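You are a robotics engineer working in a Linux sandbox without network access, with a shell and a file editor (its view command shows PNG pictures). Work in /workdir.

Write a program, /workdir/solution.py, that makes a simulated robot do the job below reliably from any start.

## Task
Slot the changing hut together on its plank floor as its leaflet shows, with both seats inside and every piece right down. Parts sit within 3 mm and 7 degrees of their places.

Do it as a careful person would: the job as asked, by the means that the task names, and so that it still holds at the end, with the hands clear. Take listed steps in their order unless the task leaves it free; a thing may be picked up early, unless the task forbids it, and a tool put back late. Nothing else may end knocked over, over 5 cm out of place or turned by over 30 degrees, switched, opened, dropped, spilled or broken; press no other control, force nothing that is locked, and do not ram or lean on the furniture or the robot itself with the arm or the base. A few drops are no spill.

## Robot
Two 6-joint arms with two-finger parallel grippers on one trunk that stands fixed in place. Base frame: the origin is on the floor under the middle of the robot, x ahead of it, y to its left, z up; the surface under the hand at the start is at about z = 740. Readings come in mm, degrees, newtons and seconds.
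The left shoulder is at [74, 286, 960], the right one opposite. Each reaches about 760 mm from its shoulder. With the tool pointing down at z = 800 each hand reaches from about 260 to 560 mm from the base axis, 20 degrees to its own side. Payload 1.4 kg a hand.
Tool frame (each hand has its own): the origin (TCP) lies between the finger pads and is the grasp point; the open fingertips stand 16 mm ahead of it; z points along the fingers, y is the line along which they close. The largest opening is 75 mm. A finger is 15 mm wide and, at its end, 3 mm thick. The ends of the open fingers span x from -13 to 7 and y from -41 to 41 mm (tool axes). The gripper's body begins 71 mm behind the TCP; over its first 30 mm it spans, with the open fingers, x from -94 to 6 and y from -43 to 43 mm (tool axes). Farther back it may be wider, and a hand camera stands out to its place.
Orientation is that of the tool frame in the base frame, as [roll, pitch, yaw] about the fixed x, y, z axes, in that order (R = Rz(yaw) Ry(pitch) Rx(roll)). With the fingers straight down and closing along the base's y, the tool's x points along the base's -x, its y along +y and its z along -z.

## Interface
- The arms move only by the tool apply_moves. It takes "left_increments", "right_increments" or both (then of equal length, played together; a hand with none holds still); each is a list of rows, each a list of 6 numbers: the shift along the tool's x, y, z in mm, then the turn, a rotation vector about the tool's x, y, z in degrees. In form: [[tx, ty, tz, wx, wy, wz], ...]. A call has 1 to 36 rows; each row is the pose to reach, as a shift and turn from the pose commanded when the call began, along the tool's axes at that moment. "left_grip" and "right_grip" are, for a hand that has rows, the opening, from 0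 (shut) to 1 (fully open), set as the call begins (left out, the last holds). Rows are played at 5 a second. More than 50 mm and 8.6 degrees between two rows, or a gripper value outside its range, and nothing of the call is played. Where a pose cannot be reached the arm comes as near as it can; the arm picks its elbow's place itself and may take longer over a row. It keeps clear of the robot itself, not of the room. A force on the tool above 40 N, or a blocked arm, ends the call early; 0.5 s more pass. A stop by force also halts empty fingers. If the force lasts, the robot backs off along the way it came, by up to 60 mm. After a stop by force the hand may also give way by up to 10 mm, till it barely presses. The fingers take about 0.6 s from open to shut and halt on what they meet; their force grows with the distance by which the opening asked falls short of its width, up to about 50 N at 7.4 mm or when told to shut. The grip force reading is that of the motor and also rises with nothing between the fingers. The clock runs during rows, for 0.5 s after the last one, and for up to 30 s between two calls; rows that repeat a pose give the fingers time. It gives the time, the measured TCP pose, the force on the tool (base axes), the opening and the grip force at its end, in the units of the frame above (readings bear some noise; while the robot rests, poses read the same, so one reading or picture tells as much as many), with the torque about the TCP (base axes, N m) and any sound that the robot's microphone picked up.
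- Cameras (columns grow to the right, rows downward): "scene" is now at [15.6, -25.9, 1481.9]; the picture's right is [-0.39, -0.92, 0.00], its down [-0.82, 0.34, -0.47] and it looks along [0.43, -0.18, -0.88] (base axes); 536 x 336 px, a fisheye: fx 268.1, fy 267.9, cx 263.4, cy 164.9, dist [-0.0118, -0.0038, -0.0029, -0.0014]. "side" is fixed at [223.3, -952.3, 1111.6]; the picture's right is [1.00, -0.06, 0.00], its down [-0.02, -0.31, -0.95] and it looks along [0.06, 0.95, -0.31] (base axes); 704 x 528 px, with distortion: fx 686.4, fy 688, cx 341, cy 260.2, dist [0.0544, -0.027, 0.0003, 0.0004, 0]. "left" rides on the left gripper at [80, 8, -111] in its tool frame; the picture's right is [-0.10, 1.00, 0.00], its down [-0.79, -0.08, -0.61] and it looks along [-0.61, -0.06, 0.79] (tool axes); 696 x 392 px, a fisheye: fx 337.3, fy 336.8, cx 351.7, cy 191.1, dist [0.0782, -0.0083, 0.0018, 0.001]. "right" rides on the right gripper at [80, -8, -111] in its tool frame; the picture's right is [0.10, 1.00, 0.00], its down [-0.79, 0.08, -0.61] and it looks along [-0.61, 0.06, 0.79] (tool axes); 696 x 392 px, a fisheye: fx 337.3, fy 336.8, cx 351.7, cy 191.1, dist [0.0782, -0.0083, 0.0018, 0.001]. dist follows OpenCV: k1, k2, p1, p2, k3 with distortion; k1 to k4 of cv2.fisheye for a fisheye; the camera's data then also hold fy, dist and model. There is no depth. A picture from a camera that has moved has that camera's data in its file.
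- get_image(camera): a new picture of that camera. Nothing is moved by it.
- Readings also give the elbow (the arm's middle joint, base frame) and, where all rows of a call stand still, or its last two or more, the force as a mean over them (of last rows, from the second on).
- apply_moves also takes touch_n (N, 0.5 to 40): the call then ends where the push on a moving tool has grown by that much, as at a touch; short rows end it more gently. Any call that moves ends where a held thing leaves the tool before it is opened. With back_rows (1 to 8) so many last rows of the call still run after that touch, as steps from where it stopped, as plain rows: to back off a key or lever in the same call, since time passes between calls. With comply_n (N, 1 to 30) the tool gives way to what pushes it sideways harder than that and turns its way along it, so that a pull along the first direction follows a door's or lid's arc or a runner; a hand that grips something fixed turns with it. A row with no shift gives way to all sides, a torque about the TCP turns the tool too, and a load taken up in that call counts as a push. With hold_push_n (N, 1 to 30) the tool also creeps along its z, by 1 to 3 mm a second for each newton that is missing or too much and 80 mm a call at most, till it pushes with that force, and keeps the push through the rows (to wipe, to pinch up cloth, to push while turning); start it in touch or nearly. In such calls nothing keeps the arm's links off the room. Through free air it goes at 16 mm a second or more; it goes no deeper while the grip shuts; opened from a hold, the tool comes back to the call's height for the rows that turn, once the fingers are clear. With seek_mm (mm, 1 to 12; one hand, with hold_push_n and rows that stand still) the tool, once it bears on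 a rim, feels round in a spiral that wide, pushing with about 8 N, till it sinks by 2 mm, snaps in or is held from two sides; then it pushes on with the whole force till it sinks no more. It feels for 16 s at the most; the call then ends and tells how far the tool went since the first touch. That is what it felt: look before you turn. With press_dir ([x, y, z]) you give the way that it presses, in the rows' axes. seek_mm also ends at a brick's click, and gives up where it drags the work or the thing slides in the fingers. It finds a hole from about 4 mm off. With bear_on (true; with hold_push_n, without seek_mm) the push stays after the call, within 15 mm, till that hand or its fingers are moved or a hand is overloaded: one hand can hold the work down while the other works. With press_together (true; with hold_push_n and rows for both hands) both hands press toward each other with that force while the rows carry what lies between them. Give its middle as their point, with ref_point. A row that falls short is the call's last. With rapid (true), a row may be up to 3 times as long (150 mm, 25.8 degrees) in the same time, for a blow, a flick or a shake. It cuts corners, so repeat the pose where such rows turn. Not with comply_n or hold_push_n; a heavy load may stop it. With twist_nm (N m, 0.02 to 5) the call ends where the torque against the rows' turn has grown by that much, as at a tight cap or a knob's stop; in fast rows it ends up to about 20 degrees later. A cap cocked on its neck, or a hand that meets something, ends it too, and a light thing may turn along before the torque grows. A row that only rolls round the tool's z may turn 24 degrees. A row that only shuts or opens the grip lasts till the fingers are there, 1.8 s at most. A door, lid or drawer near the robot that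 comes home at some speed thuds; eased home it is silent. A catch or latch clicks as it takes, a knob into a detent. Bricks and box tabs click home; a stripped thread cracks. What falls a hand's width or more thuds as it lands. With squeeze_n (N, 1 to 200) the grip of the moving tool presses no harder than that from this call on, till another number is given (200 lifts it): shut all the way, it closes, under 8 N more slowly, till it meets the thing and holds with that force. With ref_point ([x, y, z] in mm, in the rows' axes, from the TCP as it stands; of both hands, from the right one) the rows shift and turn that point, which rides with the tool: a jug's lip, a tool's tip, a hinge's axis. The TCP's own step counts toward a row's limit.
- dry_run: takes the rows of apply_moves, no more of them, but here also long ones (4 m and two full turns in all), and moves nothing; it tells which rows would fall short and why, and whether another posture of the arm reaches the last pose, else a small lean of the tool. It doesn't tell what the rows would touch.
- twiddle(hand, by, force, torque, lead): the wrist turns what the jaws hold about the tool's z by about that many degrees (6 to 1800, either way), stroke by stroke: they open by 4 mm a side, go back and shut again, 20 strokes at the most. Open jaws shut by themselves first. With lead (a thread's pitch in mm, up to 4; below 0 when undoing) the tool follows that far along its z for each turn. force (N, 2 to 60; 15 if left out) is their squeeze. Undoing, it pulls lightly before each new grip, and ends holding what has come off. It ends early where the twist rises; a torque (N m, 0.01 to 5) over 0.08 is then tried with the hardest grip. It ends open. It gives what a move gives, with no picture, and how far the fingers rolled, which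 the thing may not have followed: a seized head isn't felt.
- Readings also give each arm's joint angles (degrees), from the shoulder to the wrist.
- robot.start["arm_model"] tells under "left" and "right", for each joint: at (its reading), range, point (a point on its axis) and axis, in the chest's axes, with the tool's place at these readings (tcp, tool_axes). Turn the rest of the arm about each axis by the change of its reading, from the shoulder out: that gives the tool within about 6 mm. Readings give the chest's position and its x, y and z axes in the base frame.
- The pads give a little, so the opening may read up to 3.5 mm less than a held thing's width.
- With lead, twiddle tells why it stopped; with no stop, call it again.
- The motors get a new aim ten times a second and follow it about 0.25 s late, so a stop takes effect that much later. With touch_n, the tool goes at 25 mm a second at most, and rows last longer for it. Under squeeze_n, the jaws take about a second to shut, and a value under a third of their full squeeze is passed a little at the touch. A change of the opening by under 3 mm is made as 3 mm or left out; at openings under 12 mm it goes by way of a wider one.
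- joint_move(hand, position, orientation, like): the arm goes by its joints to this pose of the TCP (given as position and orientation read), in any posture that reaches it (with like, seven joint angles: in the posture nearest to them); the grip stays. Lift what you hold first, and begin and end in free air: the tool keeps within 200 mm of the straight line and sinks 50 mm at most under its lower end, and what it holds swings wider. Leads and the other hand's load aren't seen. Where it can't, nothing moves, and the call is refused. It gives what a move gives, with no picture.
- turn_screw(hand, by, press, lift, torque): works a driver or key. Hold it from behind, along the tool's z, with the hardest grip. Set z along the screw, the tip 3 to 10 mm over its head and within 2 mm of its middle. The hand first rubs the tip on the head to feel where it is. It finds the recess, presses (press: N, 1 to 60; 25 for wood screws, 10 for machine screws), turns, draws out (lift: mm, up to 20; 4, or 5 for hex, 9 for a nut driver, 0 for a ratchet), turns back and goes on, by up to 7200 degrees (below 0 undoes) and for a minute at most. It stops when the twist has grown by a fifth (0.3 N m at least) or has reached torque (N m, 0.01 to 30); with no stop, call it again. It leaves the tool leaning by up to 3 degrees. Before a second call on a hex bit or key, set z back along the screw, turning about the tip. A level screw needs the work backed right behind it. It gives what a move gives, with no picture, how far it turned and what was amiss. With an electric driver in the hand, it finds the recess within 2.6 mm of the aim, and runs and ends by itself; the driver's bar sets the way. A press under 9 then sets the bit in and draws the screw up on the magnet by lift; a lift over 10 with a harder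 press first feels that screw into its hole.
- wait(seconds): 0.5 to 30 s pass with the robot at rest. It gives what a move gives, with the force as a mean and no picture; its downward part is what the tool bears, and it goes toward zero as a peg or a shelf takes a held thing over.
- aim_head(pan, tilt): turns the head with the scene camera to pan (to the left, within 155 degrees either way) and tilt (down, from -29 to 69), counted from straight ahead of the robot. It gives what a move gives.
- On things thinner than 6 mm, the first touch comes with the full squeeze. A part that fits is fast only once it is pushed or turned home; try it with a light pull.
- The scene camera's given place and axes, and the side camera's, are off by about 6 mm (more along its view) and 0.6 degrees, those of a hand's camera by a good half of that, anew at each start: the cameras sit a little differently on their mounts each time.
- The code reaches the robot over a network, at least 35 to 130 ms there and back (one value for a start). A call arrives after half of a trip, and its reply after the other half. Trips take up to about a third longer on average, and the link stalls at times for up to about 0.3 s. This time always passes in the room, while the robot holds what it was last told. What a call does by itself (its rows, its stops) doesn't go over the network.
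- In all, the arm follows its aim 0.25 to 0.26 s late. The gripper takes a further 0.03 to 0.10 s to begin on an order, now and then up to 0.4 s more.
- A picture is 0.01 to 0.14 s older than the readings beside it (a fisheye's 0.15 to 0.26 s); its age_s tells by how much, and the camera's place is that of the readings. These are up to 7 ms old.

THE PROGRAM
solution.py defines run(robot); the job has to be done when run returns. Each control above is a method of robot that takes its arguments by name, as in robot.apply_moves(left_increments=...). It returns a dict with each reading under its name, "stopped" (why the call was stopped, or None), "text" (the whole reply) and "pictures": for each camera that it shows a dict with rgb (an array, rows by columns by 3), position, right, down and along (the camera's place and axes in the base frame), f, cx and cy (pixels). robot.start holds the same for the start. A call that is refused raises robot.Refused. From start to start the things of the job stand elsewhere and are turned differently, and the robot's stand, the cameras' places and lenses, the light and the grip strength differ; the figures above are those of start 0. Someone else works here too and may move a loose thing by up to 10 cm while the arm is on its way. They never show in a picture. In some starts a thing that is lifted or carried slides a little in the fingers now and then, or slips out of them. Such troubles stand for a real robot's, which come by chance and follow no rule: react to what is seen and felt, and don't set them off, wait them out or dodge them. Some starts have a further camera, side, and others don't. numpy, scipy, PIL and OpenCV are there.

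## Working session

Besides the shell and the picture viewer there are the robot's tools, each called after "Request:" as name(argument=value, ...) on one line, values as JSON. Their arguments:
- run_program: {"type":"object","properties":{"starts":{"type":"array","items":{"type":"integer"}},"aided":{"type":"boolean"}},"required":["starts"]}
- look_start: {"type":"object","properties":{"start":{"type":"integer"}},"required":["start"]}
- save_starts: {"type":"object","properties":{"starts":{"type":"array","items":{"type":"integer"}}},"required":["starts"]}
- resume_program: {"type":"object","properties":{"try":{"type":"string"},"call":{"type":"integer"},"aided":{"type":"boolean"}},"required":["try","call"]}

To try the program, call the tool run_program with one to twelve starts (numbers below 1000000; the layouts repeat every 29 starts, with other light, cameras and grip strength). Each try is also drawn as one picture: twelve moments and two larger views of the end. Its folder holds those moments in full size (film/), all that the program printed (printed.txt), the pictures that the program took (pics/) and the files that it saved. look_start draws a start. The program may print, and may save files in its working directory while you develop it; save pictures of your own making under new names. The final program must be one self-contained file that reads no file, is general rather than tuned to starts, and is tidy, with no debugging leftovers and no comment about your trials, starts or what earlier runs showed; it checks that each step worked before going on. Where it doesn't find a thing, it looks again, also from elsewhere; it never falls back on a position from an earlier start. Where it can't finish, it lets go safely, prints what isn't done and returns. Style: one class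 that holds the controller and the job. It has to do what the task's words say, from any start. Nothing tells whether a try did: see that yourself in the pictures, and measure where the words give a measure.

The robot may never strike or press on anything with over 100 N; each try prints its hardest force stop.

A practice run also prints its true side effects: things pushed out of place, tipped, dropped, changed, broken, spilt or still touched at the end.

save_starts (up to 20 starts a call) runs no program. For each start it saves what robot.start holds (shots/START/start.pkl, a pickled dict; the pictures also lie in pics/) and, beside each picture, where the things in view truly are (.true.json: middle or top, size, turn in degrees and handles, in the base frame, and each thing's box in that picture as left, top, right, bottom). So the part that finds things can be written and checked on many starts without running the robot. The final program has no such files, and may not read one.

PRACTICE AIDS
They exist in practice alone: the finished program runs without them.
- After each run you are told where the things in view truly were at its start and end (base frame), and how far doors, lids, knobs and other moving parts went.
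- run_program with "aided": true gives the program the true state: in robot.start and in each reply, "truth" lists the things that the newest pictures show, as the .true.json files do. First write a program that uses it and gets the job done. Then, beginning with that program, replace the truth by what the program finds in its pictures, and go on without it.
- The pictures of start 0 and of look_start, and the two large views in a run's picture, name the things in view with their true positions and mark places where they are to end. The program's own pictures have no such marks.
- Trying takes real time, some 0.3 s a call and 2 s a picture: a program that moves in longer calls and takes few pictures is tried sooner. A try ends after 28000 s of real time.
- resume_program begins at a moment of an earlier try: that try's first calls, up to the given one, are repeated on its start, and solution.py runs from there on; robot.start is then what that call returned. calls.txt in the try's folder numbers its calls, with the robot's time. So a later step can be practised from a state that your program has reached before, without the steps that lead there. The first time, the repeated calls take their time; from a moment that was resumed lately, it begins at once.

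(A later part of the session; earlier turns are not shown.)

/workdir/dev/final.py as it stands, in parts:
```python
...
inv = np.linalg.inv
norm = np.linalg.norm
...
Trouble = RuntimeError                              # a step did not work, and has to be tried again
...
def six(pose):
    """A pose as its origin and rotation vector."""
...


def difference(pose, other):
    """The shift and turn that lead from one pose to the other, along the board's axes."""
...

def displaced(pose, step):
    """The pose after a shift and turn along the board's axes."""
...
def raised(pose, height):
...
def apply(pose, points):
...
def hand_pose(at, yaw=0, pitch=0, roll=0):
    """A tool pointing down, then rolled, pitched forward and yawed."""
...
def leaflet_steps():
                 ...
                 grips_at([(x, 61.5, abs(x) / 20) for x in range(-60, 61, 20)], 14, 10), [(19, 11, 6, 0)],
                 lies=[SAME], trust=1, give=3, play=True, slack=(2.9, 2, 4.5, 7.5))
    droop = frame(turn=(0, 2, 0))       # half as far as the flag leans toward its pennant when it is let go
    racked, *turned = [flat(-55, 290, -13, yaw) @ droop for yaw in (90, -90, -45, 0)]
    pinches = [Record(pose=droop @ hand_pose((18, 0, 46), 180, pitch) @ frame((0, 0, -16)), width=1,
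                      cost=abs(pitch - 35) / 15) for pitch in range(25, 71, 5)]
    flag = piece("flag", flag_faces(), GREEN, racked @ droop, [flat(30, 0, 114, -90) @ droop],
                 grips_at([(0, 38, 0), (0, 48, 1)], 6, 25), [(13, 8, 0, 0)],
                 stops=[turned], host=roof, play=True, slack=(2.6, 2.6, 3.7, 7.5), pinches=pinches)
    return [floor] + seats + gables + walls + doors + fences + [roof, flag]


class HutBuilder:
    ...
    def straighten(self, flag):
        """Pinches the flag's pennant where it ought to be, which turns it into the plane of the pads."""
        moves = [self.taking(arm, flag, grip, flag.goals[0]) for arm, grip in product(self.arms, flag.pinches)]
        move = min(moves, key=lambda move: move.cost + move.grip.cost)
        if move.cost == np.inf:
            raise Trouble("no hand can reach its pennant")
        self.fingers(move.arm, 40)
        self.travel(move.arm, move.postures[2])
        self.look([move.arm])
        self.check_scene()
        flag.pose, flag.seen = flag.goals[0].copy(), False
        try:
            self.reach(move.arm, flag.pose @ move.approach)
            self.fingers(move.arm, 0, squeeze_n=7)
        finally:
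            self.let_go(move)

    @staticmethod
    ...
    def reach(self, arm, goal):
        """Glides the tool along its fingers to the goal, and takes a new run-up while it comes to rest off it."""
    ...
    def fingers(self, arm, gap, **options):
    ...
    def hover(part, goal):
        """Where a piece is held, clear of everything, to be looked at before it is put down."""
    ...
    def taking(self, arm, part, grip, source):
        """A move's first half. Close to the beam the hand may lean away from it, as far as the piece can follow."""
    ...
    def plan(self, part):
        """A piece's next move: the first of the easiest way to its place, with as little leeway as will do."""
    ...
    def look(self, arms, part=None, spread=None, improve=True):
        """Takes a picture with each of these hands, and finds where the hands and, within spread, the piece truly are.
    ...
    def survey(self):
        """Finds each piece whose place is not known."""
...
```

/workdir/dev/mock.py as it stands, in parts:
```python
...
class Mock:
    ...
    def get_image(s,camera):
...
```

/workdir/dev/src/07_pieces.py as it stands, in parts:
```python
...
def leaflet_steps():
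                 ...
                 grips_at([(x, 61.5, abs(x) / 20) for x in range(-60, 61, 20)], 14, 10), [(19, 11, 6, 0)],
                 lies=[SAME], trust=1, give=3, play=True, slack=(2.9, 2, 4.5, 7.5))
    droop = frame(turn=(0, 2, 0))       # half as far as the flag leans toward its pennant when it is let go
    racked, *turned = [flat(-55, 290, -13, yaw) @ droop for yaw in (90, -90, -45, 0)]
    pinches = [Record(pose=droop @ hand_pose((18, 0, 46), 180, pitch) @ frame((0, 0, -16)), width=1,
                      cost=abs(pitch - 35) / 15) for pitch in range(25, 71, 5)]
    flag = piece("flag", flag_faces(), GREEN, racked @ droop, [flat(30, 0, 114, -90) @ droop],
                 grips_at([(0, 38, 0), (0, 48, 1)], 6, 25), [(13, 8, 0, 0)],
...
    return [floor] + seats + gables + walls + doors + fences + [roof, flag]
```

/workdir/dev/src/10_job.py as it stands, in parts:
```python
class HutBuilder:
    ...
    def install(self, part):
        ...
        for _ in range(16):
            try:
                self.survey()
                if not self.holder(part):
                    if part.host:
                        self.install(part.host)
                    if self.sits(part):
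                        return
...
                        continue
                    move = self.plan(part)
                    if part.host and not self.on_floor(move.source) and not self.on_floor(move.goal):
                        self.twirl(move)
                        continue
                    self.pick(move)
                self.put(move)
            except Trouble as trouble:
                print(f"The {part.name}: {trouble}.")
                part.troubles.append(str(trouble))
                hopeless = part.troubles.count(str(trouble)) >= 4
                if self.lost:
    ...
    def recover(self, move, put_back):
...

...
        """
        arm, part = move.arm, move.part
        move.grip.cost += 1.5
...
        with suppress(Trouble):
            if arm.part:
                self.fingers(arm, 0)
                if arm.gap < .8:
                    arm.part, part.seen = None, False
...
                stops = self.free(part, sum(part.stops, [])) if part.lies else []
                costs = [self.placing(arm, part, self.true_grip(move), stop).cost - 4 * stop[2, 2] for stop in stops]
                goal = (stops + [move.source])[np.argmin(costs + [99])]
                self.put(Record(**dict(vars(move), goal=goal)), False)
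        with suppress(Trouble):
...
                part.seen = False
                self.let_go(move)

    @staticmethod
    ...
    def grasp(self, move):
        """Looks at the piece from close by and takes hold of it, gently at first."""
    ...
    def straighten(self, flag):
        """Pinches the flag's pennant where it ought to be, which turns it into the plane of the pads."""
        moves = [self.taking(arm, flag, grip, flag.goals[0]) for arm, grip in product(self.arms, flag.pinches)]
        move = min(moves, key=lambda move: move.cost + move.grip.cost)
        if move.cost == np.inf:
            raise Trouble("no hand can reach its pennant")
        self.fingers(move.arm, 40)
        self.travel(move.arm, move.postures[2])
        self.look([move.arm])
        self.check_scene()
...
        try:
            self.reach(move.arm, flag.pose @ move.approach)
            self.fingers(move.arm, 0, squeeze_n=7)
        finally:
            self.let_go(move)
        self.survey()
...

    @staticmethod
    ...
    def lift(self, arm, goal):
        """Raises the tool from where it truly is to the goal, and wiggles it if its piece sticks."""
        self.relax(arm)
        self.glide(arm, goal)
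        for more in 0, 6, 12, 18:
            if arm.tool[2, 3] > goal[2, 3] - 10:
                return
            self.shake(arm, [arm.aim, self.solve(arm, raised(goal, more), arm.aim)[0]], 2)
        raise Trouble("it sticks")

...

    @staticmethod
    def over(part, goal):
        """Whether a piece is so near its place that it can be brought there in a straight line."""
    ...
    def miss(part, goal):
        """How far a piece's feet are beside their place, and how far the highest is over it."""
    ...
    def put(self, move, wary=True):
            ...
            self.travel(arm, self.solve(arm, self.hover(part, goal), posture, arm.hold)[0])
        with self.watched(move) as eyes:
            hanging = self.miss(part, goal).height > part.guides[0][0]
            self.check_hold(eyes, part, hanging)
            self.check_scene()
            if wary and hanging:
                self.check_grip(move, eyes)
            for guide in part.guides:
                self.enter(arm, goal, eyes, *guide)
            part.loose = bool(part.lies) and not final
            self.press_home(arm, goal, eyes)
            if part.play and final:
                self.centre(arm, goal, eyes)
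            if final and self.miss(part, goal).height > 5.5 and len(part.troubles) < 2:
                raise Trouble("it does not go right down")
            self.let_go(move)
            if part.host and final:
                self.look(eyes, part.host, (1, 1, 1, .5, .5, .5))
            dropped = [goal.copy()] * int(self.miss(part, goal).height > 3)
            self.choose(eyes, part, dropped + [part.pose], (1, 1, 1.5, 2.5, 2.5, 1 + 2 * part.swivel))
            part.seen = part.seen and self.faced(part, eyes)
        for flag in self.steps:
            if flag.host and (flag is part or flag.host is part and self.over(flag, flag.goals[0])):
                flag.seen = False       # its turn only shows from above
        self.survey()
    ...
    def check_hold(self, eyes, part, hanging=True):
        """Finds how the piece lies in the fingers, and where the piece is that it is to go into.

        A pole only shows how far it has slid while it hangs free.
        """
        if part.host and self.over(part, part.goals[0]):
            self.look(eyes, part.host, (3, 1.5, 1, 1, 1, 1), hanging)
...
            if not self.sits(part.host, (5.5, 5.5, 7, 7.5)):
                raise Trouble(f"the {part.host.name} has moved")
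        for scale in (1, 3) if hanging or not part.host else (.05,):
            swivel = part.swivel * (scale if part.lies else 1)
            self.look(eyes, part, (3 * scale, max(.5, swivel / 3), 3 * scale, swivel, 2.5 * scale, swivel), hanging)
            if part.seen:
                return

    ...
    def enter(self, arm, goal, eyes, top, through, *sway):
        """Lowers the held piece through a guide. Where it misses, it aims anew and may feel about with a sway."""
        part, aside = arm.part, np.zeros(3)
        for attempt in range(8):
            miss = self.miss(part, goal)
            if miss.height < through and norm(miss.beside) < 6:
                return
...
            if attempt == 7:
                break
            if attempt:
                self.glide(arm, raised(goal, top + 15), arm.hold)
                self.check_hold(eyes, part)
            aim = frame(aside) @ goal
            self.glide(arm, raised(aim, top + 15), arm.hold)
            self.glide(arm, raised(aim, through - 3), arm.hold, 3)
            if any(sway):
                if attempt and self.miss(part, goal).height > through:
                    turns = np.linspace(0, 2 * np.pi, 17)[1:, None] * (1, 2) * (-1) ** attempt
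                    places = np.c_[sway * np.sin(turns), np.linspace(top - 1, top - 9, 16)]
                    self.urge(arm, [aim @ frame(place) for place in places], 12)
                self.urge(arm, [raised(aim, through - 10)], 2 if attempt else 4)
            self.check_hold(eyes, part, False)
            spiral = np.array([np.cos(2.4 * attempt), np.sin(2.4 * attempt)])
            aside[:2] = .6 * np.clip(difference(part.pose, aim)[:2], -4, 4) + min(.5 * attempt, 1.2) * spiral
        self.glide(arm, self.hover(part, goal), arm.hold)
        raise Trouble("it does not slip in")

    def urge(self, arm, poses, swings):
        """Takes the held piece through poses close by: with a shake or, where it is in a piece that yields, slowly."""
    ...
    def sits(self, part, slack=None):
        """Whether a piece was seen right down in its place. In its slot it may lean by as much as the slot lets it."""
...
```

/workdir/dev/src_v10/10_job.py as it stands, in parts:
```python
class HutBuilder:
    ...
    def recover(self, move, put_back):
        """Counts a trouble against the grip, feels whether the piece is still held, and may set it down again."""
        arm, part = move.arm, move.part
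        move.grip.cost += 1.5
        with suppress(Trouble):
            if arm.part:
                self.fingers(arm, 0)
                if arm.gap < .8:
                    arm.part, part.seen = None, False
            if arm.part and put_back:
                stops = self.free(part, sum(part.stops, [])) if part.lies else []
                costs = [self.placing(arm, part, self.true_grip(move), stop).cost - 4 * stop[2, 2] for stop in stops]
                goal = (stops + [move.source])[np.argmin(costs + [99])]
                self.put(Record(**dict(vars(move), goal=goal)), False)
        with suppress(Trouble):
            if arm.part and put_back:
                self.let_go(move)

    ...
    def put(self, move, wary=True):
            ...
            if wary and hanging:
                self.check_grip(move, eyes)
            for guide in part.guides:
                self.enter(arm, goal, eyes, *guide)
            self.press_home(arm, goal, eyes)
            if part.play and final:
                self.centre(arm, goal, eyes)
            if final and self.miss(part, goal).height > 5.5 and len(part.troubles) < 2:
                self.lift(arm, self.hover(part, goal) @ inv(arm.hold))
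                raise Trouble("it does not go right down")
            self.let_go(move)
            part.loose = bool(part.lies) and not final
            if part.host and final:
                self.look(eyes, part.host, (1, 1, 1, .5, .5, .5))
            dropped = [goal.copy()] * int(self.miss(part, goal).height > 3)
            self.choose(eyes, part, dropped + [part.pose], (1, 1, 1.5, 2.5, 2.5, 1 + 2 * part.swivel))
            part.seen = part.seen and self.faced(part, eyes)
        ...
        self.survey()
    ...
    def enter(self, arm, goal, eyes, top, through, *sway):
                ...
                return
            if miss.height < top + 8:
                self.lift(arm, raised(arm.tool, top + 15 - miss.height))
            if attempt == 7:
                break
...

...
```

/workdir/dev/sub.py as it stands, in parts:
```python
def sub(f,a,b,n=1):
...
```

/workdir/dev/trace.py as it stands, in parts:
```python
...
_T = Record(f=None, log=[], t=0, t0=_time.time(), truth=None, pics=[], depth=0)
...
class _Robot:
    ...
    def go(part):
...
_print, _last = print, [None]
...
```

```bash
cd /workdir; cat > /tmp/e.py <<'EOF'
import sys
sys.path.insert(0,'dev')
from sub import sub
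sub('07_pieces.py','slack=(2.6, 2.6, 3.7, 7.5), pinches','slack=(2.6, 2.6, 2.6, 7.5), pinches')
sub('10_job.py','''                        return
                    move = self.plan(part)
''','''                        return
                    if part.host and self.sits(part, (3.3, 3, 30, 7.5)):
                        self.straighten(part)
                        continue
                    move = self.plan(part)
''')
sub('10_job.py','''        flag.pose, flag.seen = flag.goals[0].copy(), False
        try:
            self.reach(move.arm, flag.pose @ move.approach)
            self.fingers(move.arm, 0, squeeze_n=7)
        finally:
            self.let_go(move)
''','''        flag.pose = flag.goals[0].copy()
        flag.seen = flag.host.seen = False
        try:
            self.reach(move.arm, flag.pose @ move.approach)
            self.fingers(move.arm, 0, squeeze_n=7)
        finally:
            self.let_go(move)
        self.survey()
        if not self.sits(flag):
            raise Trouble("it stays turned")
''')
sub('10_job.py','''        """Counts a trouble against the grip, feels whether the piece is still held, and may set it down again."""
        arm, part = move.arm, move.part
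        move.grip.cost += 1.5
        with suppress(Trouble):
            if arm.part:
                self.fingers(arm, 0)
                if arm.gap < .8:
                    arm.part, part.seen = None, False
            if arm.part and put_back:
''','''        """Counts a trouble against the grip, and feels whether the piece is still held.

        A piece that is home is let go. Any other is drawn straight out of what it is in, and may be set down again.
        """
        arm, part = move.arm, move.part
        move.grip.cost += 1.5
        home = self.over(part, move.goal) and self.miss(part, move.goal).height < 4
        with suppress(Trouble):
            if arm.part:
                self.fingers(arm, 0)
                if arm.gap < .8:
                    arm.part, part.seen = None, False
            if arm.part and self.over(part, move.goal) and not home:
                self.draw_out(arm, move.goal, part.guides[0][0])
            if arm.part and put_back and not home:
''')
sub('10_job.py','''            if arm.part and put_back:
                self.let_go(move)
''','''            if arm.part and (put_back or home):
                part.seen = False
                self.let_go(move)
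''')
sub('10_job.py','''        raise Trouble("it sticks")
''','''        raise Trouble("it sticks")

    def draw_out(self, arm, goal, top):
        """Lifts the held piece straight up, unless it is clear of a guide that is this high over its place."""
        height = self.miss(arm.part, goal).height
        if height < top + 8:
            self.lift(arm, raised(arm.tool, top + 15 - height))
''')
sub('10_job.py','''            if miss.height < top + 8:
                self.lift(arm, raised(arm.tool, top + 15 - miss.height))
''','''            self.draw_out(arm, goal, top)
''')
sub('10_job.py','''                self.lift(arm, self.hover(part, goal) @ inv(arm.hold))
                raise Trouble("it does not go right down")
            self.let_go(move)
            part.loose = bool(part.lies) and not final
''','''                raise Trouble("it does not go right down")
            self.let_go(move)
''')
sub('10_job.py','''                self.enter(arm, goal, eyes, *guide)
''','''                self.enter(arm, goal, eyes, *guide)
            part.loose = bool(part.lies) and not final
''')
sub('10_job.py','''            if not self.sits(part.host, (5.5, 5.5, 7, 7.5)):
''','''            part.host.seen = part.host.score > .33      # a hand that close sees it at a grazing angle
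            if not self.sits(part.host, (5.5, 5.5, 7, 7.5)):
''')
EOF
python3 /tmp/e.py; cat > dev/e17.py <<'EOF'
def dev_run(b):
    flag = b.steps[-1]; L, R = b.arms; roof = b.steps[-2]
    def tr(arm):
        _T.truth = None
        b.robot.get_image(camera=arm.name)
        g = lambda n: [x for x in _T.truth or [] if n in x['name']]
        t, r = g('flag'), g('roof')
        return (f"{t[0]['yaw'] + 90:3.0f}/{t[0]['tilt']:.0f} {t[0]['centre'][:2]}" if t else " ? ") + (f" R{r[0]['centre'][:2]}" if r else "")
    est = lambda: f"{(inv(b.floor.pose) @ roof.pose)[:2, 3] - (30, 0)} {roof.score:.2f}"
    flag.seen = False; b.survey()
    for k, (turn, dy) in enumerate(zip((8, -8, 12, -12, 6, -6, 9, -9), (3, 3, -2, -3, 2, 3, -4, 2))):
        goal = flag.goals[0]
        grip = min(flag.grips, key=lambda g: norm(difference(goal @ g.pose, hand_pose(apply(goal, (0, 0, 38)), 90, 27))))
        move = b.taking(R, flag, grip, flag.pose); move.goal = goal; _T.move = move
        try:
            b.grasp(move); b.urge(R, [displaced(goal, (0, dy, .5, 0, 0, turn))], 2); b.let_go(move)
        except Trouble as t: _print(t)
        roof.seen = flag.seen = False; b.survey()
        s = f"before {tr(R)} est {est()}"
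        let_go = b.let_go; note = []
        def spy(m):
            let_go(m); keep = roof.pose
            b.look([m.arm], roof, (1, 1, 1, .5, .5, .5)); note.append(f" | own {est()}"); roof.pose, roof.seen = keep, False
        b.let_go = spy
        try: b.straighten(flag)
        except Trouble as t: _print(t)
        del b.let_go
        _print(s + "".join(note), "find", est(), "true", tr(R), "flag", six(inv(flag.goals[0]) @ flag.pose), f"{flag.score:.2f}", flush=True)
    _print("floor", six(b.floor.pose))
EOF
python3 dev/resume.py 032_start131 480 dev/e17.py
```

```text
(no output)
```

Request:
resume_program(try="032_start131", call=480, aided=true)

```text
start 131: the program ran to its end; ended at 1954 s after 304 calls; force stops 0; side effects: none; picture: runs/035_start131/film.png
truly, at the start (base frame, mm): cabin seat middle [216.0, -116.0, 760.0], turned 113.0 degrees; cabin seat middle [190.0, -243.0, 760.0], turned 16.0 degrees; striped gable middle [420.0, 190.0, 809.0], turned 0.0 degrees; striped gable middle [420.0, 240.0, 809.0], turned 0.0 degrees; striped gable middle [420.0, 290.0, 809.0], turned 0.0 degrees; plain cabin wall middle [475.0, -225.0, 787.0], turned -90.0 degrees; doorway wall middle [428.0, -225.0, 787.0], turned -90.0 degrees; pink cabin door middle [305.0, 190.0, 783.0], turned 0.0 degrees; purple cabin door middle [305.0, 240.0, 783.0], turned 0.0 degrees; picket fence middle [225.0, 200.0, 772.0], turned -90.0 degrees; picket fence middle [225.0, 290.0, 772.0], turned -90.0 degrees; cabin roof middle [322.0, -225.0, 776.0], turned -90.0 degrees; pennant flag middle [305.0, 325.0, 779.0], turned 90.0 degrees; plank floor middle [360.0, 20.0, 754.0], turned -90.0 degrees; hut work board middle [340.0, 20.0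, 750.0], turned -90.0 degrees; changing hut leaflet middle [630.0, -30.0, 873.0], turned -85.0 degrees
truly, at the end (base frame, mm): striped gable middle [391.0, -49.0, 811.0], turned 0.0 degrees; striped gable middle [391.0, 21.0, 811.0], turned 0.0 degrees; striped gable middle [391.0, 90.0, 811.0], turned 0.0 degrees; plain cabin wall middle [431.0, 20.0, 800.0], turned -90.0 degrees; doorway wall middle [351.0, 20.0, 800.0], turned -90.0 degrees; pink cabin door middle [330.0, 74.0, 785.0], turned -1.0 degrees; purple cabin door middle [330.0, -32.0, 785.0], turned 0.0 degrees; picket fence middle [278.0, -51.0, 774.0], turned -90.0 degrees; picket fence middle [278.0, 93.0, 774.0], turned -90.0 degrees; cabin roof middle [391.0, 19.0, 858.0], turned -90.0 degrees; pennant flag middle [390.0, 4.0, 905.0], turned -92.0 degrees; plank floor middle [361.0, 21.0, 754.0], turned -90.0 degrees; hut work board middle [340.0, 20.0, 750.0], turned -90.0 degrees; changing hut leaflet middle [630.0, -30.0, 873.0], turned -85.0 degrees
before   4/5 [392.0, 5.0] R[391.0, 21.0] est [ 0.3 -0.8] 0.89 | own [0.1 0.4] 0.98 find [ 0.1 -0.1] 0.89 true   0/4 [389.0, 6.0] R[391.0, 21.0] flag [-0.0  0.1  0.4  3.7  0.6 -1.7] 1.00
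before  -4/5 [390.0, 7.0] R[391.0, 23.0] est [0.0 2.2] 0.89 | own [0.2 3.2] 0.99 find [0.1 2.6] 0.90 true   0/5 [390.0, 8.0] R[391.0, 23.0] flag [ 0.0 -0.0  0.0  2.9  1.5 -1.5] 0.98
before   8/5 [393.0, 6.0] R[391.0, 21.0] est [-0.1  0.7] 0.91 | own [0.2 1.6] 1.00 find [0.1 0.6] 0.88 true  -1/4 [390.0, 6.0] R[391.0, 21.0] flag [-0.2  0.0  0.1  2.4  1.5 -1.9] 1.00
it stays turned
before  -8/2 [389.0, 3.0] R[391.0, 17.0] est [ 0.0 -3.2] 0.90 | own [ 0.1 -3.8] 0.97 find [-1.0 -3.2] 0.88 true   0/5 [391.0, 2.0] R[391.0, 17.0] flag [-0.4 -1.1  2.9  1.2  2.7 -1.6] 0.91
before   9/1 [394.0, 5.0] R[391.0, 19.0] est [-1.1 -1.8] 0.88 | own [1.4 0.1] 0.92 find [-0.8 -1.0] 0.87 true  -1/5 [390.0, 4.0] R[391.0, 19.0] flag [ 0.1 -0.4  0.4  0.0  1.8 -1.6] 0.96
it stays turned
before -10/5 [388.0, 6.0] R[391.0, 21.0] est [-0.6  0.5] 0.89 | own [2.4 1.1] 0.81 find [-1.8  1.7] 0.88 true  -2/5 [390.0, 5.0] R[391.0, 20.0] flag [ 0.6  0.9  0.2  0.6  1.9 -3.3] 0.98
it stays turned
before   4/1 [392.0, 3.0] R[391.0, 17.0] est [-1.0 -1.9] 0.89 | own [ 1.0 -2.2] 0.96 find [-0.4 -2.6] 0.87 true  -1/5 [389.0, 2.0] R[391.0, 17.0] flag [-0.3 -2.9  2.5  1.7  1.9 -1.0] 0.96
before -10/5 [388.0, 4.0] R[390.0, 19.0] est [-1.2 -0.5] 0.87 | own [ 1.1 -0.8] 0.96 find [-0.8 -0.8] 0.88 true  -2/5 [390.0, 4.0] R[391.0, 19.0] flag [-0.5 -0.3  0.2 -1.2  2.9 -2.3] 0.95
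floor [ 0.3  0.1  0.0  0.0  0.0 -0.7]
```

```bash
cd /workdir; ls; ls dev; wc -l dev/src/*; diff -r dev/src_v10 dev/src
```

```text
__pycache__
dev
pics
runs
shots
solution.py
start0
base0.py
build.sh
camlib.py
chain.py
e1.py
e10.py
e11.py
e12.py
e13.py
e14.py
e15.py
e16.py
e17.py
e2.py
e3.py
e4.py
e5.py
e6.py
e7.py
e8.py
e9.py
ends.py
final.py
fl.py
joints.py
mock.py
mockall.sh
osc.py
plot.py
reach.py
resume.py
rf.py
seats.py
sheet.py
src
src_v1
src_v10
src_v2
src_v3
src_v4
src_v5
src_v6
src_v7
src_v8
src_v8b
src_v9
sub.py
sum.py
t.sh
tab.py
tr.sh
trace.py
vis.py
watch.py
  116 dev/src/00_head.py
  210 dev/src/05_kit.py
   84 dev/src/07_pieces.py
  413 dev/src/10_job.py
  218 dev/src/15_arms.py
  249 dev/src/17_plan.py
  246 dev/src/20_vision.py
  254 dev/src/25_seeing.py
    3 dev/src/90_run.py
 1793 total
diff -r dev/src_v10/07_pieces.py dev/src/07_pieces.py
76a77,78
>     pinches = [Record(pose=droop @ hand_pose((18, 0, 46), 180, pitch) @ frame((0, 0, -16)), width=1,
>                       cost=abs(pitch - 35) / 15) for pitch in range(25, 71, 5)]
79c81
<                  stops=[turned], host=roof, play=True, slack=(2.6, 2.6, 3.7, 7.5))
---
>                  stops=[turned], host=roof, play=True, slack=(2.6, 2.6, 2.6, 7.5), pinches=pinches)
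diff -r dev/src_v10/10_job.py dev/src/10_job.py
88a89,91
>                     if part.host and self.sits(part, (3.3, 3, 30, 7.5)):
>                         self.straighten(part)
>                         continue
115c118,121
<         """Counts a trouble against the grip, feels whether the piece is still held, and may set it down again."""
---
>         """Counts a trouble against the grip, and feels whether the piece is still held.
> 
>         A piece that is home is let go. Any other is drawn straight out of what it is in, and may be set down again.
>         """
117a124
>         home = self.over(part, move.goal) and self.miss(part, move.goal).height < 4
123c130,132
<             if arm.part and put_back:
---
>             if arm.part and self.over(part, move.goal) and not home:
>                 self.draw_out(arm, move.goal, part.guides[0][0])
>             if arm.part and put_back and not home:
129c138,139
<             if arm.part and put_back:
---
>             if arm.part and (put_back or home):
>                 part.seen = False
189a200,220
>     def straighten(self, flag):
>         """Pinches the flag's pennant where it ought to be, which turns it into the plane of the pads."""
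>         moves = [self.taking(arm, flag, grip, flag.goals[0]) for arm, grip in product(self.arms, flag.pinches)]
>         move = min(moves, key=lambda move: move.cost + move.grip.cost)
>         if move.cost == np.inf:
>             raise Trouble("no hand can reach its pennant")
>         self.fingers(move.arm, 40)
>         self.travel(move.arm, move.postures[2])
>         self.look([move.arm])
>         self.check_scene()
>         flag.pose = flag.goals[0].copy()
>         flag.seen = flag.host.seen = False
>         try:
>             self.reach(move.arm, flag.pose @ move.approach)
>             self.fingers(move.arm, 0, squeeze_n=7)
>         finally:
>             self.let_go(move)
>         self.survey()
>         if not self.sits(flag):
>             raise Trouble("it stays turned")
> 
205a237,242
>     def draw_out(self, arm, goal, top):
>         """Lifts the held piece straight up, unless it is clear of a guide that is this high over its place."""
>         height = self.miss(arm.part, goal).height
>         if height < top + 8:
>             self.lift(arm, raised(arm.tool, top + 15 - height))
> 
246a284
>             part.loose = bool(part.lies) and not final
251d288
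<                 self.lift(arm, self.hover(part, goal) @ inv(arm.hold))
254d290
<             part.loose = bool(part.lies) and not final
273a310
>             part.host.seen = part.host.score > .33      # a hand that close sees it at a grazing angle
302,303c339
<             if miss.height < top + 8:
<                 self.lift(arm, raised(arm.tool, top + 15 - miss.height))
---
>             self.draw_out(arm, goal, top)
```

```bash
cd /workdir; cat dev/src/00_head.py dev/src/05_kit.py dev/src/07_pieces.py
```

```text
"""Slots the changing hut together on its plank floor.

The program carries a drawing of the kit. It renders that drawing for a camera
and fits the edges to the picture, which gives the true place of the hand and of
each piece. Lengths are in mm and angles in degrees. Poses are 4 x 4 matrices in
the work board's frame (origin in the middle of the plank floor's top as it lies at
first, x to its back, z up) unless they are called readings, which are in the
robot's base frame.
"""
from contextlib import contextmanager, suppress
from itertools import product
from types import SimpleNamespace as Record

import cv2
import numpy as np
from scipy.spatial import ConvexHull
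from scipy.spatial.distance import cdist
from scipy.spatial.transform import Rotation

inv = np.linalg.inv
norm = np.linalg.norm

JOINTS = [0, 1, 3, 4, 5, 6]                         # the readings that belong to real joints
FRICTION = np.array([.45, .33, .9, .75, .8, .74])   # how far each joint trails its command
DRAG = np.array([0, .115, 0, .3, 0, 0])             # and how much further for each unit of its load
NEUTRAL = np.array([20., 20, 95, 60, 90, 0])
PARKED = np.array([-35., -15, 105, 65, 90, 0])
SAME = np.eye(4)
LIFT = 28                                           # how far a piece is lifted before it is carried
EASY_REACH = 575                                    # how far ahead a hand can hold a wall without leaning
Trouble = RuntimeError                              # a step did not work, and has to be tried again


# ------------------------------------------------------------------- poses

def frame(at=(0, 0, 0), turn=(0, 0, 0)):
    """The pose with this origin and this rotation vector."""
    pose = np.eye(4)
    pose[:3, :3] = cv2.Rodrigues(np.radians(np.asarray(turn, float)))[0]
    pose[:3, 3] = at
    return pose


def six(pose):
    """A pose as its origin and rotation vector."""
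    return np.concatenate([pose[:3, 3], np.degrees(cv2.Rodrigues(pose[:3, :3])[0][:, 0])])


def difference(pose, other):
    """The shift and turn that lead from one pose to the other, along the board's axes."""
    step = six(other @ inv(pose))
    step[:3] = other[:3, 3] - pose[:3, 3]
    return step


def displaced(pose, step):
    """The pose after a shift and turn along the board's axes."""
    return frame(pose[:3, 3] + step[:3], step[3:]) @ frame(-pose[:3, 3]) @ pose


def nudged(pose, step):
    """The pose after a shift and turn along its own axes."""
    return pose @ frame(step[:3], step[3:])


def raised(pose, height):
    return frame((0, 0, height)) @ pose


def withdrawn(tool):
    return tool @ frame((0, 0, -60))


def apply(pose, points):
    return np.asarray(points) @ pose[:3, :3].T + pose[:3, 3]


def flat(x, y, z, yaw=0):
    return frame((x, y, z), (0, 0, yaw))


def between(path, marks, places):
    """The rows of a path, which lie at these marks, interpolated at other places."""
    return np.stack([np.interp(places, marks, column) for column in np.transpose(path)], 1)


def cross(a, b):
    return a[..., [1, 2, 0]] * b[..., [2, 0, 1]] - a[..., [2, 0, 1]] * b[..., [1, 2, 0]]


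def twists(axes, points, at):
    """The shift and turn at a place for one degree about each axis, as columns."""
    return np.vstack([np.radians(cross(axes, at - points)).T, axes.T])


def hand_pose(at, yaw=0, pitch=0, roll=0):
    """A tool pointing down, then rolled, pitched forward and yawed."""
    return frame(at, (0, 0, yaw)) @ frame(turn=(0, -pitch, 0)) @ frame(turn=(roll, 0, 0)) @ frame(turn=(0, 180, 0))


def project(lens, points):
    """Pixels of points that are given in a fisheye camera's frame."""
    radius = np.hypot(points[..., 0], points[..., 1]) + 1e-9
    angle = np.arctan2(radius, points[..., 2])
    scale = angle * np.polyval(lens.poly, np.minimum(angle, 1.4) ** 2) / radius
    return points[..., :2] * scale[..., None] * lens.focal + lens.centre


def unproject(lens, pixels):
    """Rays with z = 1 through pixels of a fisheye camera."""
    plane = (np.asarray(pixels, float) - lens.centre) / lens.focal
    radius = norm(plane, axis=-1) + 1e-9
    angles = np.linspace(0, 1.4, 3000)
    angle = np.interp(radius, angles * np.polyval(lens.poly, angles ** 2), angles)
    return np.concatenate([plane * (np.tan(angle) / radius)[..., None], np.ones_like(radius)[..., None]], -1)


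# ------------------------------------------------------------------ shapes

WOOD, PLANK, SEAM, TABLE = (210, 170, 110), (215, 180, 115), (165, 130, 80), (205, 160, 105)
GREY, CREAM, WHITE, BLACK = (190, 193, 188), (220, 208, 182), (228, 222, 215), (42, 42, 42)
TEAL, YELLOW, NAVY, GREEN = (45, 145, 128), (245, 180, 30), (28, 38, 50), (45, 110, 40)
PINK, PURPLE, RED, ORANGE = (215, 95, 135), (130, 70, 170), (195, 38, 32), (240, 115, 40)
SLOT_WALL, SLOT_BED, DOWEL = (60, 42, 22), (110, 88, 55), (180, 130, 80)
PALETTE = [WOOD, TABLE, GREY, CREAM, BLACK, TEAL, YELLOW, GREEN, PINK, PURPLE, RED, ORANGE]

GROUND = [(-900, 900, -1200, 1200, -90, -22, TABLE), (-180, 140, -360, 360, -22, -16, GREY),
          (-150, 120, 145, 335, -16, -2, WOOD), (55, 128, -340, -150, -16, -2, WOOD)]
BEAM = (-80, 161, -435, 435, 790, 860)              # the robot's shoulder beam, shoulders and mast, in its base frame
TRUNK = [BEAM, (20, 105, 255, 345, 860, 1000), (20, 105, -345, -255, 860, 1000), (-120, 15, -75, 75, 860, 1600)]


def face(corners, colour, outward):
    """A convex face. With no colour it is an opening in what was drawn before."""
    corners = np.array(corners, float)
    normal = np.cross(corners, np.roll(corners, -1, 0)).sum(0)
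    if norm(normal) < 1e-6:
        return []
    if normal @ outward < 0:
        corners, normal = corners[::-1], -normal
    return [(corners, normal / norm(normal), colour)]


def tube(ring, other, colour, sign=1):
    """The faces between two convex rings; with sign -1 they are seen from inside."""
    ring, other = np.array(ring, float), np.array(other, float)
    middle = (ring.mean(0) + other.mean(0)) / 2
    quads = [np.array([ring[i - 1], ring[i], other[i], other[i - 1]]) for i in range(len(ring))]
    return [f for quad in quads for f in face(quad, colour, sign * (quad.mean(0) - middle))]


def solid(ring, other, colour):
    along = np.mean(other, 0) - np.mean(ring, 0)
    return tube(ring, other, colour) + face(ring, colour, -along) + face(other, colour, along)


def oblong(x0, x1, y0, y1, z):
    return [(x0, y0, z), (x1, y0, z), (x1, y1, z), (x0, y1, z)]


def box(x0, x1, y0, y1, z0, z1, colour):
    return solid(oblong(x0, x1, y0, y1, z0), oblong(x0, x1, y0, y1, z1), colour)


def circle(x, y, z, radius, count=16):
    return [(x + radius * np.cos(a), y + radius * np.sin(a), z) for a in np.arange(count) * 2 * np.pi / count]


def pit(mouth, throat, depth):
    """A blind hole whose mouth narrows to its throat."""
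    bed = np.array(throat) * (1, 1, 0) + (0, 0, mouth[0][2] - depth)
    return (face(mouth, None, (0, 0, 1)) + tube(mouth, throat, WOOD, -1) + tube(throat, bed, SLOT_WALL, -1)
            + face(bed, SLOT_BED, (0, 0, 1)))


def slot(x, y, z, size_x, size_y, lead=1.2, depth=11):
    a, b = size_x / 2, size_y / 2
    return pit(oblong(x - a - lead, x + a + lead, y - b - lead, y + b + lead, z),
               oblong(x - a, x + a, y - b, y + b, z - 2), depth)


def round_hole(x, y, z, radius, depth):
    return pit(circle(x, y, z, radius + 1.2), circle(x, y, z - 2, radius), depth)


def plate(bottom, top, colours, rim, stripe=1000):
    """A 3 mm plate in the x-z plane, from the right halves of its lower and upper outline."""
    bottom, top = (np.array([(-x, z) for x, z in half[::-1]] + half, float) for half in (bottom, top))
    cuts = [x for x in (np.arange(-9, 9) + .5) * stripe if abs(x) < top[-1, 0]]
    cuts = np.unique(np.round(np.r_[bottom[:, 0], top[:, 0], cuts], 3))
    faces = []
    for a, b in zip(cuts, cuts[1:]):
        corners = [(x, np.interp(x + inward, *line.T)) for x, inward, line in
                   ((a, 1e-4, bottom), (b, -1e-4, bottom), (b, -1e-4, top), (a, 1e-4, top))]
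        colour = colours[round((a + b) / 2 / stripe) % len(colours)]
        for side in (-1, 1):
            faces += face([(x, 1.5 * side, z) for x, z in corners], colour, (0, side, 0))
    outline = np.vstack([bottom, top[::-1]])
    for (x0, z0), (x1, z1) in zip(outline, np.roll(outline, -1, 0)):
        faces += face([(x0, -1.5, z0), (x1, -1.5, z1), (x1, 1.5, z1), (x0, 1.5, z0)], rim, (z1 - z0, 0, x0 - x1))
    return faces


def painted(corners, colour, layer):
    """A patch of paint on both sides of a plate; corners are (x, z, ...)."""
    return [f for side in (-1, 1)
            for f in face([(c[0], side * (1.5 + .02 * layer), c[1]) for c in corners], colour, (0, side, 0))]


def porthole(z, radius, ring):
    return painted(circle(0, z, 0, ring), CREAM, 1) + painted(circle(0, z, 0, radius), NAVY, 2)


def tab(half, width):
    return [(half - 2, -10), (half, -7), (half, 0), (width, 0)]


def gable_faces():
    top = [(0, 108), (36, 83.1), (38.2, 72), (38.2, 38), (41.8, 38), (41.8, 72), (44, 77.5), (52, 72)]
    return plate(tab(25, 52), top, (CREAM, TEAL), CREAM, 10.4) + porthole(70, 8.2, 11)


def wall_faces(colours, doorway):
    notch = [(-4.5, 0), (-1.9, 7), (-1.9, 38), (1.9, 38), (1.9, 7), (4.5, 0)]
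    bottom = notch[3:] + doorway + [(70 + x, z) for x, z in notch] + [(83, 0)]
    return plate(bottom, [(83, 76)], colours, CREAM, 10.4)


def door_faces(colour):
    return (plate(tab(11, 16), [(16, 56)], (colour,), CREAM) + porthole(42, 6, 8)
            + painted(oblong(-12, 12, 4, 25.5, 0), CREAM, 1) + painted(oblong(-11.2, 11.2, 4.8, 24.7, 0), colour, 2))


def fence_faces():
    top = [(x + dx, z) for x in (0, 12, 24) for dx, z in ((-4, 19), (-4, 28), (0, 34), (4, 28), (4, 19))]
    return plate(tab(18, 28), top[2:-1], (CREAM,), CREAM)


def seat_faces():
    return box(-18, 18, -8, 8, 0, 24, WOOD) + box(-23, 23, -10, 10, 24, 28, ORANGE)


def roof_faces():
    faces = box(-75, 75, -7, 7, 45, 61, WHITE) + round_hole(0, 0, 61, 3.3, 14)
    for side in (-1, 1):
        section = [(0, 42.5), (side * 61.3, 0), (side * 63, 2.5), (0, 46.1)]
        faces += solid([(-88, y, z) for y, z in section], [(88, y, z) for y, z in section], RED)
        end = [(0, 42.5), (-26, 24.5), (26, 24.5)]
        faces += solid([(side * 73, y, z) for y, z in end], [(side * 76, y, z) for y, z in end], RED)
    return faces


def flag_faces():
    pennant = [[(x, y, z) for x, z in ((3, 43), (30, 52.6), (3, 62.2))] for y in (-.5, .5)]
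    return (solid(circle(0, 0, 0, 3, 10), circle(0, 0, 62, 3, 10), DOWEL) + tube(*pennant, CREAM)
            + face(pennant[0], GREEN, (0, -1, 0)) + face(pennant[1], GREEN, (0, 1, 0)))


def floor_faces():
    faces = box(-95, 95, -110, 110, -16, 0, PLANK)
    for x in range(-84, 85, 12):
        faces += face(oblong(x - .3, x + .3, -110, 110, .02), SEAM, (0, 0, 1))
    for side in (-1, 1):
        faces += (slot(30, 70 * side, 0, 50.6, 3.6) + slot(-31, 53 * side, 0, 22.6, 3.6)
                  + slot(-83, 72 * side, 0, 3.6, 36.6) + slot(50, 35 * side, 0, 16.6, 36.6))
    return faces + slot(30, 0, 0, 50.6, 3.6)


def board_faces():
    """The work board with its two racks."""
    slots = ([(60, y, 50.6, 3.6) for y in (170, 220, 270)] + [(-55, y, 22.6, 3.6) for y in (170, 220)]
             + [(-135, y, 3.6, 36.6) for y in (180, 270)] + [(x, -245, 3.6, 167) for x in (68, 115)])
    return ([f for *extent, colour in GROUND[1:] for f in box(*extent, colour)]
            + [f for x, y, *size in slots for f in slot(x, y, -2, *size)] + round_hole(-55, 290, -2, 3.3, 11))


def finger_faces(side):
    """One finger in the tool's frame, with its pad at y = 0; for side 0, the shadow between the fingers."""
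    sections = [(16, -6, 0, 3), (8, -14, 0, 3.8), (-14, -36, 1.5, 8.5), (-47, -90, 5, 23), (-61, -94, 4, 24.5)]
    rings = [oblong(back, 6, side * inner if side else -outer, (side or 1) * outer, z)
             for z, back, inner, outer in sections]
    return [f for a, b in zip(rings, rings[1:]) for f in solid(a, b, BLACK)]


def palm_blocks():
    """The gripper's body, the wrist and the hand camera in the tool's frame."""
    return [box(-94, 6, -52, 52, -90, -61, BLACK), box(-74, -14, -30, 30, -205, -90, BLACK),
            box(-14, 76, -10, 10, -128, -120, BLACK), box(74, 104, -22, 22, -138, -104, BLACK)]


def hull(points):
    """The planes of the convex hull of points."""
    return np.unique(ConvexHull(np.reshape(points, (-1, 3))).equations.round(4), axis=0)


def block(x0, x1, y0, y1, z0, z1):
    return hull(list(product((x0, x1), (y0, y1), (z0, z1))))


def skin(faces, spacing):
    """Points all over the faces."""
    points = []
    for corners, _, _ in faces:
        for triangle in (corners[[0, i - 1, i]] for i in range(2, len(corners))):
            count = int(2 * np.ptp(triangle, axis=0).max() / spacing) + 1
            a, b = np.tril_indices(count + 1)
            points.append(np.stack([count - a, a - b, b], 1) @ triangle / count)
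    points = np.vstack(points)
    points = points[np.argsort(-norm(points - points.mean(0), axis=1))]
    return points[np.unique(np.floor(points / spacing), axis=0, return_index=True)[1]]


def shape(faces):
    """Faces packed for drawing."""
    rims = [(c[:, None] + (np.roll(c, -1, 0) - c)[:, None] * np.arange(4)[:, None] / 4).reshape(-1, 3)
            for c, _, _ in faces]
    return Record(rims=np.vstack(rims), starts=np.cumsum([0] + [len(r) for r in rims]),
                  normals=np.array([n for _, n, _ in faces]), opening=[c is None for _, _, c in faces],
                  colours=np.array([c or BLACK for _, _, c in faces], float), planes=hull(np.vstack(rims)))


def body(mesh, pose, weight=0., masks=False):
    """A thing in the drawing. Its edges count with weight; one that masks hides the edges near its outline."""
    return Record(shape=mesh, pose=pose, weight=weight, masks=masks, score=0, count=0)


# ------------------------------------------------------------------ pieces

def grips_at(spots, width, best_pitch, axes=SAME):
    """Ways to hold a piece across the y of these axes at these (x, z, cost), from either end and at many pitches."""
    return [Record(pose=axes @ hand_pose((x, 0, z), yaw, pitch), width=width, cost=cost + abs(pitch - best_pitch) / 15)
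            for (x, z, cost), yaw, pitch in product(spots, (0, 180), range(-30, 71, 5))]


def seat_grips():
    """A seat is held across its top or by the ends of its top; a tipped one by these ends, or by its top and foot."""
    lengthwise = [Record(pose=hand_pose((0, 0, 26), yaw, pitch) @ frame((0, 0, -back)), width=46,
                         cost=1 + back / 6 + min(abs(pitch - 10), 45) / 15)
                  for yaw, pitch, back in product((90, -90), range(-115, 116, 5), (6, 11, 15))
                  if back < 15 or abs(pitch) > 55]
    sideways = [grip for turn in (90, -90) for grip in grips_at([(0, 12, 2)], 28, 10, frame((0, 0, 14), (turn, 0, 0)))]
    return grips_at([(0, 34, 0), (-14, 34, 1), (14, 34, 1)], 20, 10) + lengthwise + sideways


def piece(name, faces, colour, start, goals=(), grips=(), guides=(), **more):
    """A piece of the kit, with the poses in which it is in its place (goals).

    Each of its guides is something that it has to slip into or over: the heights over its place at which it meets
    it and is through, and how far to feel for it along x and y.
    """
    part = body(shape(faces), start)
    vars(part).update(dict(
        name=name, colour=colour, goals=goals, grips=grips, guides=guides, skin=skin(faces, 6), troubles=[],
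        seen=start is not None,
        loose=start is None,    # no slot holds it
        lies=[],                # the ways it may rest when loose
        stops=[],               # places where it may wait for the other hand or for a new grip, the better kinds first
        host=None,              # the piece whose top it goes into
        trust=.2,               # the weight of its edges when a hand's place is found
        away=0,                 # how far in front of its place it is held first
        give=1.5,               # how far it may be tilted as it goes in
        swivel=.4,              # how far it may be turned out of the plane of the pads
        play=False,             # its place does not centre it
        repeat=0,               # how far apart its stripes look the same
        slack=(2.6, 2.6, 4.5, 7.5),     # how far off its place it may end along x and y, how far turned, and leaning
        leeway=0), **more)      # how far the planning eases its limits for it
    part.feet = part.skin[part.skin[:, 2] < part.skin[:, 2].min() + 1]
    return part


def leaflet_steps():
    """The pieces in the order of the leaflet, with their places in the racks and in the hut."""
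    floor = piece("plank floor", floor_faces(), PLANK, SAME, trust=1)
    floor_slot = [(10, 5, 1.5, 3.5)]
    tipped = [frame((0, 0, 8), (turn, 0, 0)) for turn in (85, -85)]
    leaning = [frame((0, 0, abs(lean) / 7), (lean, 0, 0)) for lean in (0, 12, -12)]
    spots = list(product([(-45, 0, 0), (-135, -60, -16), (-135, 60, -16)], range(0, 360, 30)))
    seats = [piece("seat", seat_faces(), ORANGE, None, [flat(50, y, -11, yaw) for yaw in (90, -90)], seat_grips(),
                   [(11, 7.5, 3, 3)], lies=[SAME] + tipped, swivel=2.5,
                   stops=[[flat(*at, yaw) @ lie for lie in lies for at, yaw in spots] for lies in (leaning, tipped)])
             for y in (35, -35)]
    gables = [piece("gable", gable_faces(), TEAL, flat(60, 220 + 50 * i, -2), [flat(30, 70 * i, 0)],
                    grips_at([(0, 90, 0), (15, 80, 1), (-15, 80, 1)], 3, 10), floor_slot,
                    stops=[[flat(30, 70 * j, 0) for j in range(i + 1, 2)]]) for i in (-1, 0, 1)]
    along = [(x, z, abs(x) / 25 + (z - 66) / 6) for x in range(-70, 71, 10) for z in (66, 73, 80)]
    walls = [piece(name, wall_faces(colours, doorway), colours[1], flat(rack, -245, -13, 90), [flat(x, 0, 0, 90)],
                   grips_at(along, 3, 10), [(83, 68, 0, 3.5), (38, 30, 12, 0)], give=6, repeat=20.8)
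             for name, colours, doorway, rack, x in (
                 ("plain wall", (CREAM, TEAL), [], 115, 70),
                 ("doorway wall", (WHITE, YELLOW), [(19, 0), (19, 58), (51, 58), (51, 0)], 68, -10))]
    corner = [(0, 46, 0), (-7, 48, .3), (-11, 52, .8), (-12, 57, 1.5), (-16, 55, 2.5)]
    doors = [piece(name, door_faces(colour), colour, flat(-55, rack, -2), [flat(-31, y, 0)], grips_at(corner, 3, 20),
                   floor_slot, away=15, slack=(2.6, 2.6, 4.5, 4.5), stops=[[flat(60, 220, -3), flat(60, 170, -3)]])
             for name, colour, rack, y in (("purple door", PURPLE, 220, -53), ("pink door", PINK, 170, 53))]
    fences = [piece("fence", fence_faces(), CREAM, flat(-135, rack, -2, 90), [flat(-83, y, 0, 90)],
                    grips_at([(0, 24, 0), (0, 34, 1.5)], 3, 10), floor_slot, stops=[[flat(-83, -y, 0, 90)]] * (y < 0))
              for rack, y in ((180, -72), (270, 72))]
    roof = piece("roof", roof_faces(), RED, None, [flat(30, .7, 65.5, yaw) for yaw in (90, -90)],
                 grips_at([(x, 61.5, abs(x) / 20) for x in range(-60, 61, 20)], 14, 10), [(19, 11, 6, 0)],
                 lies=[SAME], trust=1, give=3, play=True, slack=(2.9, 2, 4.5, 7.5))
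    droop = frame(turn=(0, 2, 0))       # half as far as the flag leans toward its pennant when it is let go
    racked, *turned = [flat(-55, 290, -13, yaw) @ droop for yaw in (90, -90, -45, 0)]
    pinches = [Record(pose=droop @ hand_pose((18, 0, 46), 180, pitch) @ frame((0, 0, -16)), width=1,
                      cost=abs(pitch - 35) / 15) for pitch in range(25, 71, 5)]
    flag = piece("flag", flag_faces(), GREEN, racked @ droop, [flat(30, 0, 114, -90) @ droop],
                 grips_at([(0, 38, 0), (0, 48, 1)], 6, 25), [(13, 8, 0, 0)],
                 stops=[turned], host=roof, play=True, slack=(2.6, 2.6, 2.6, 7.5), pinches=pinches)
    return [floor] + seats + gables + walls + doors + fences + [roof, flag]
```

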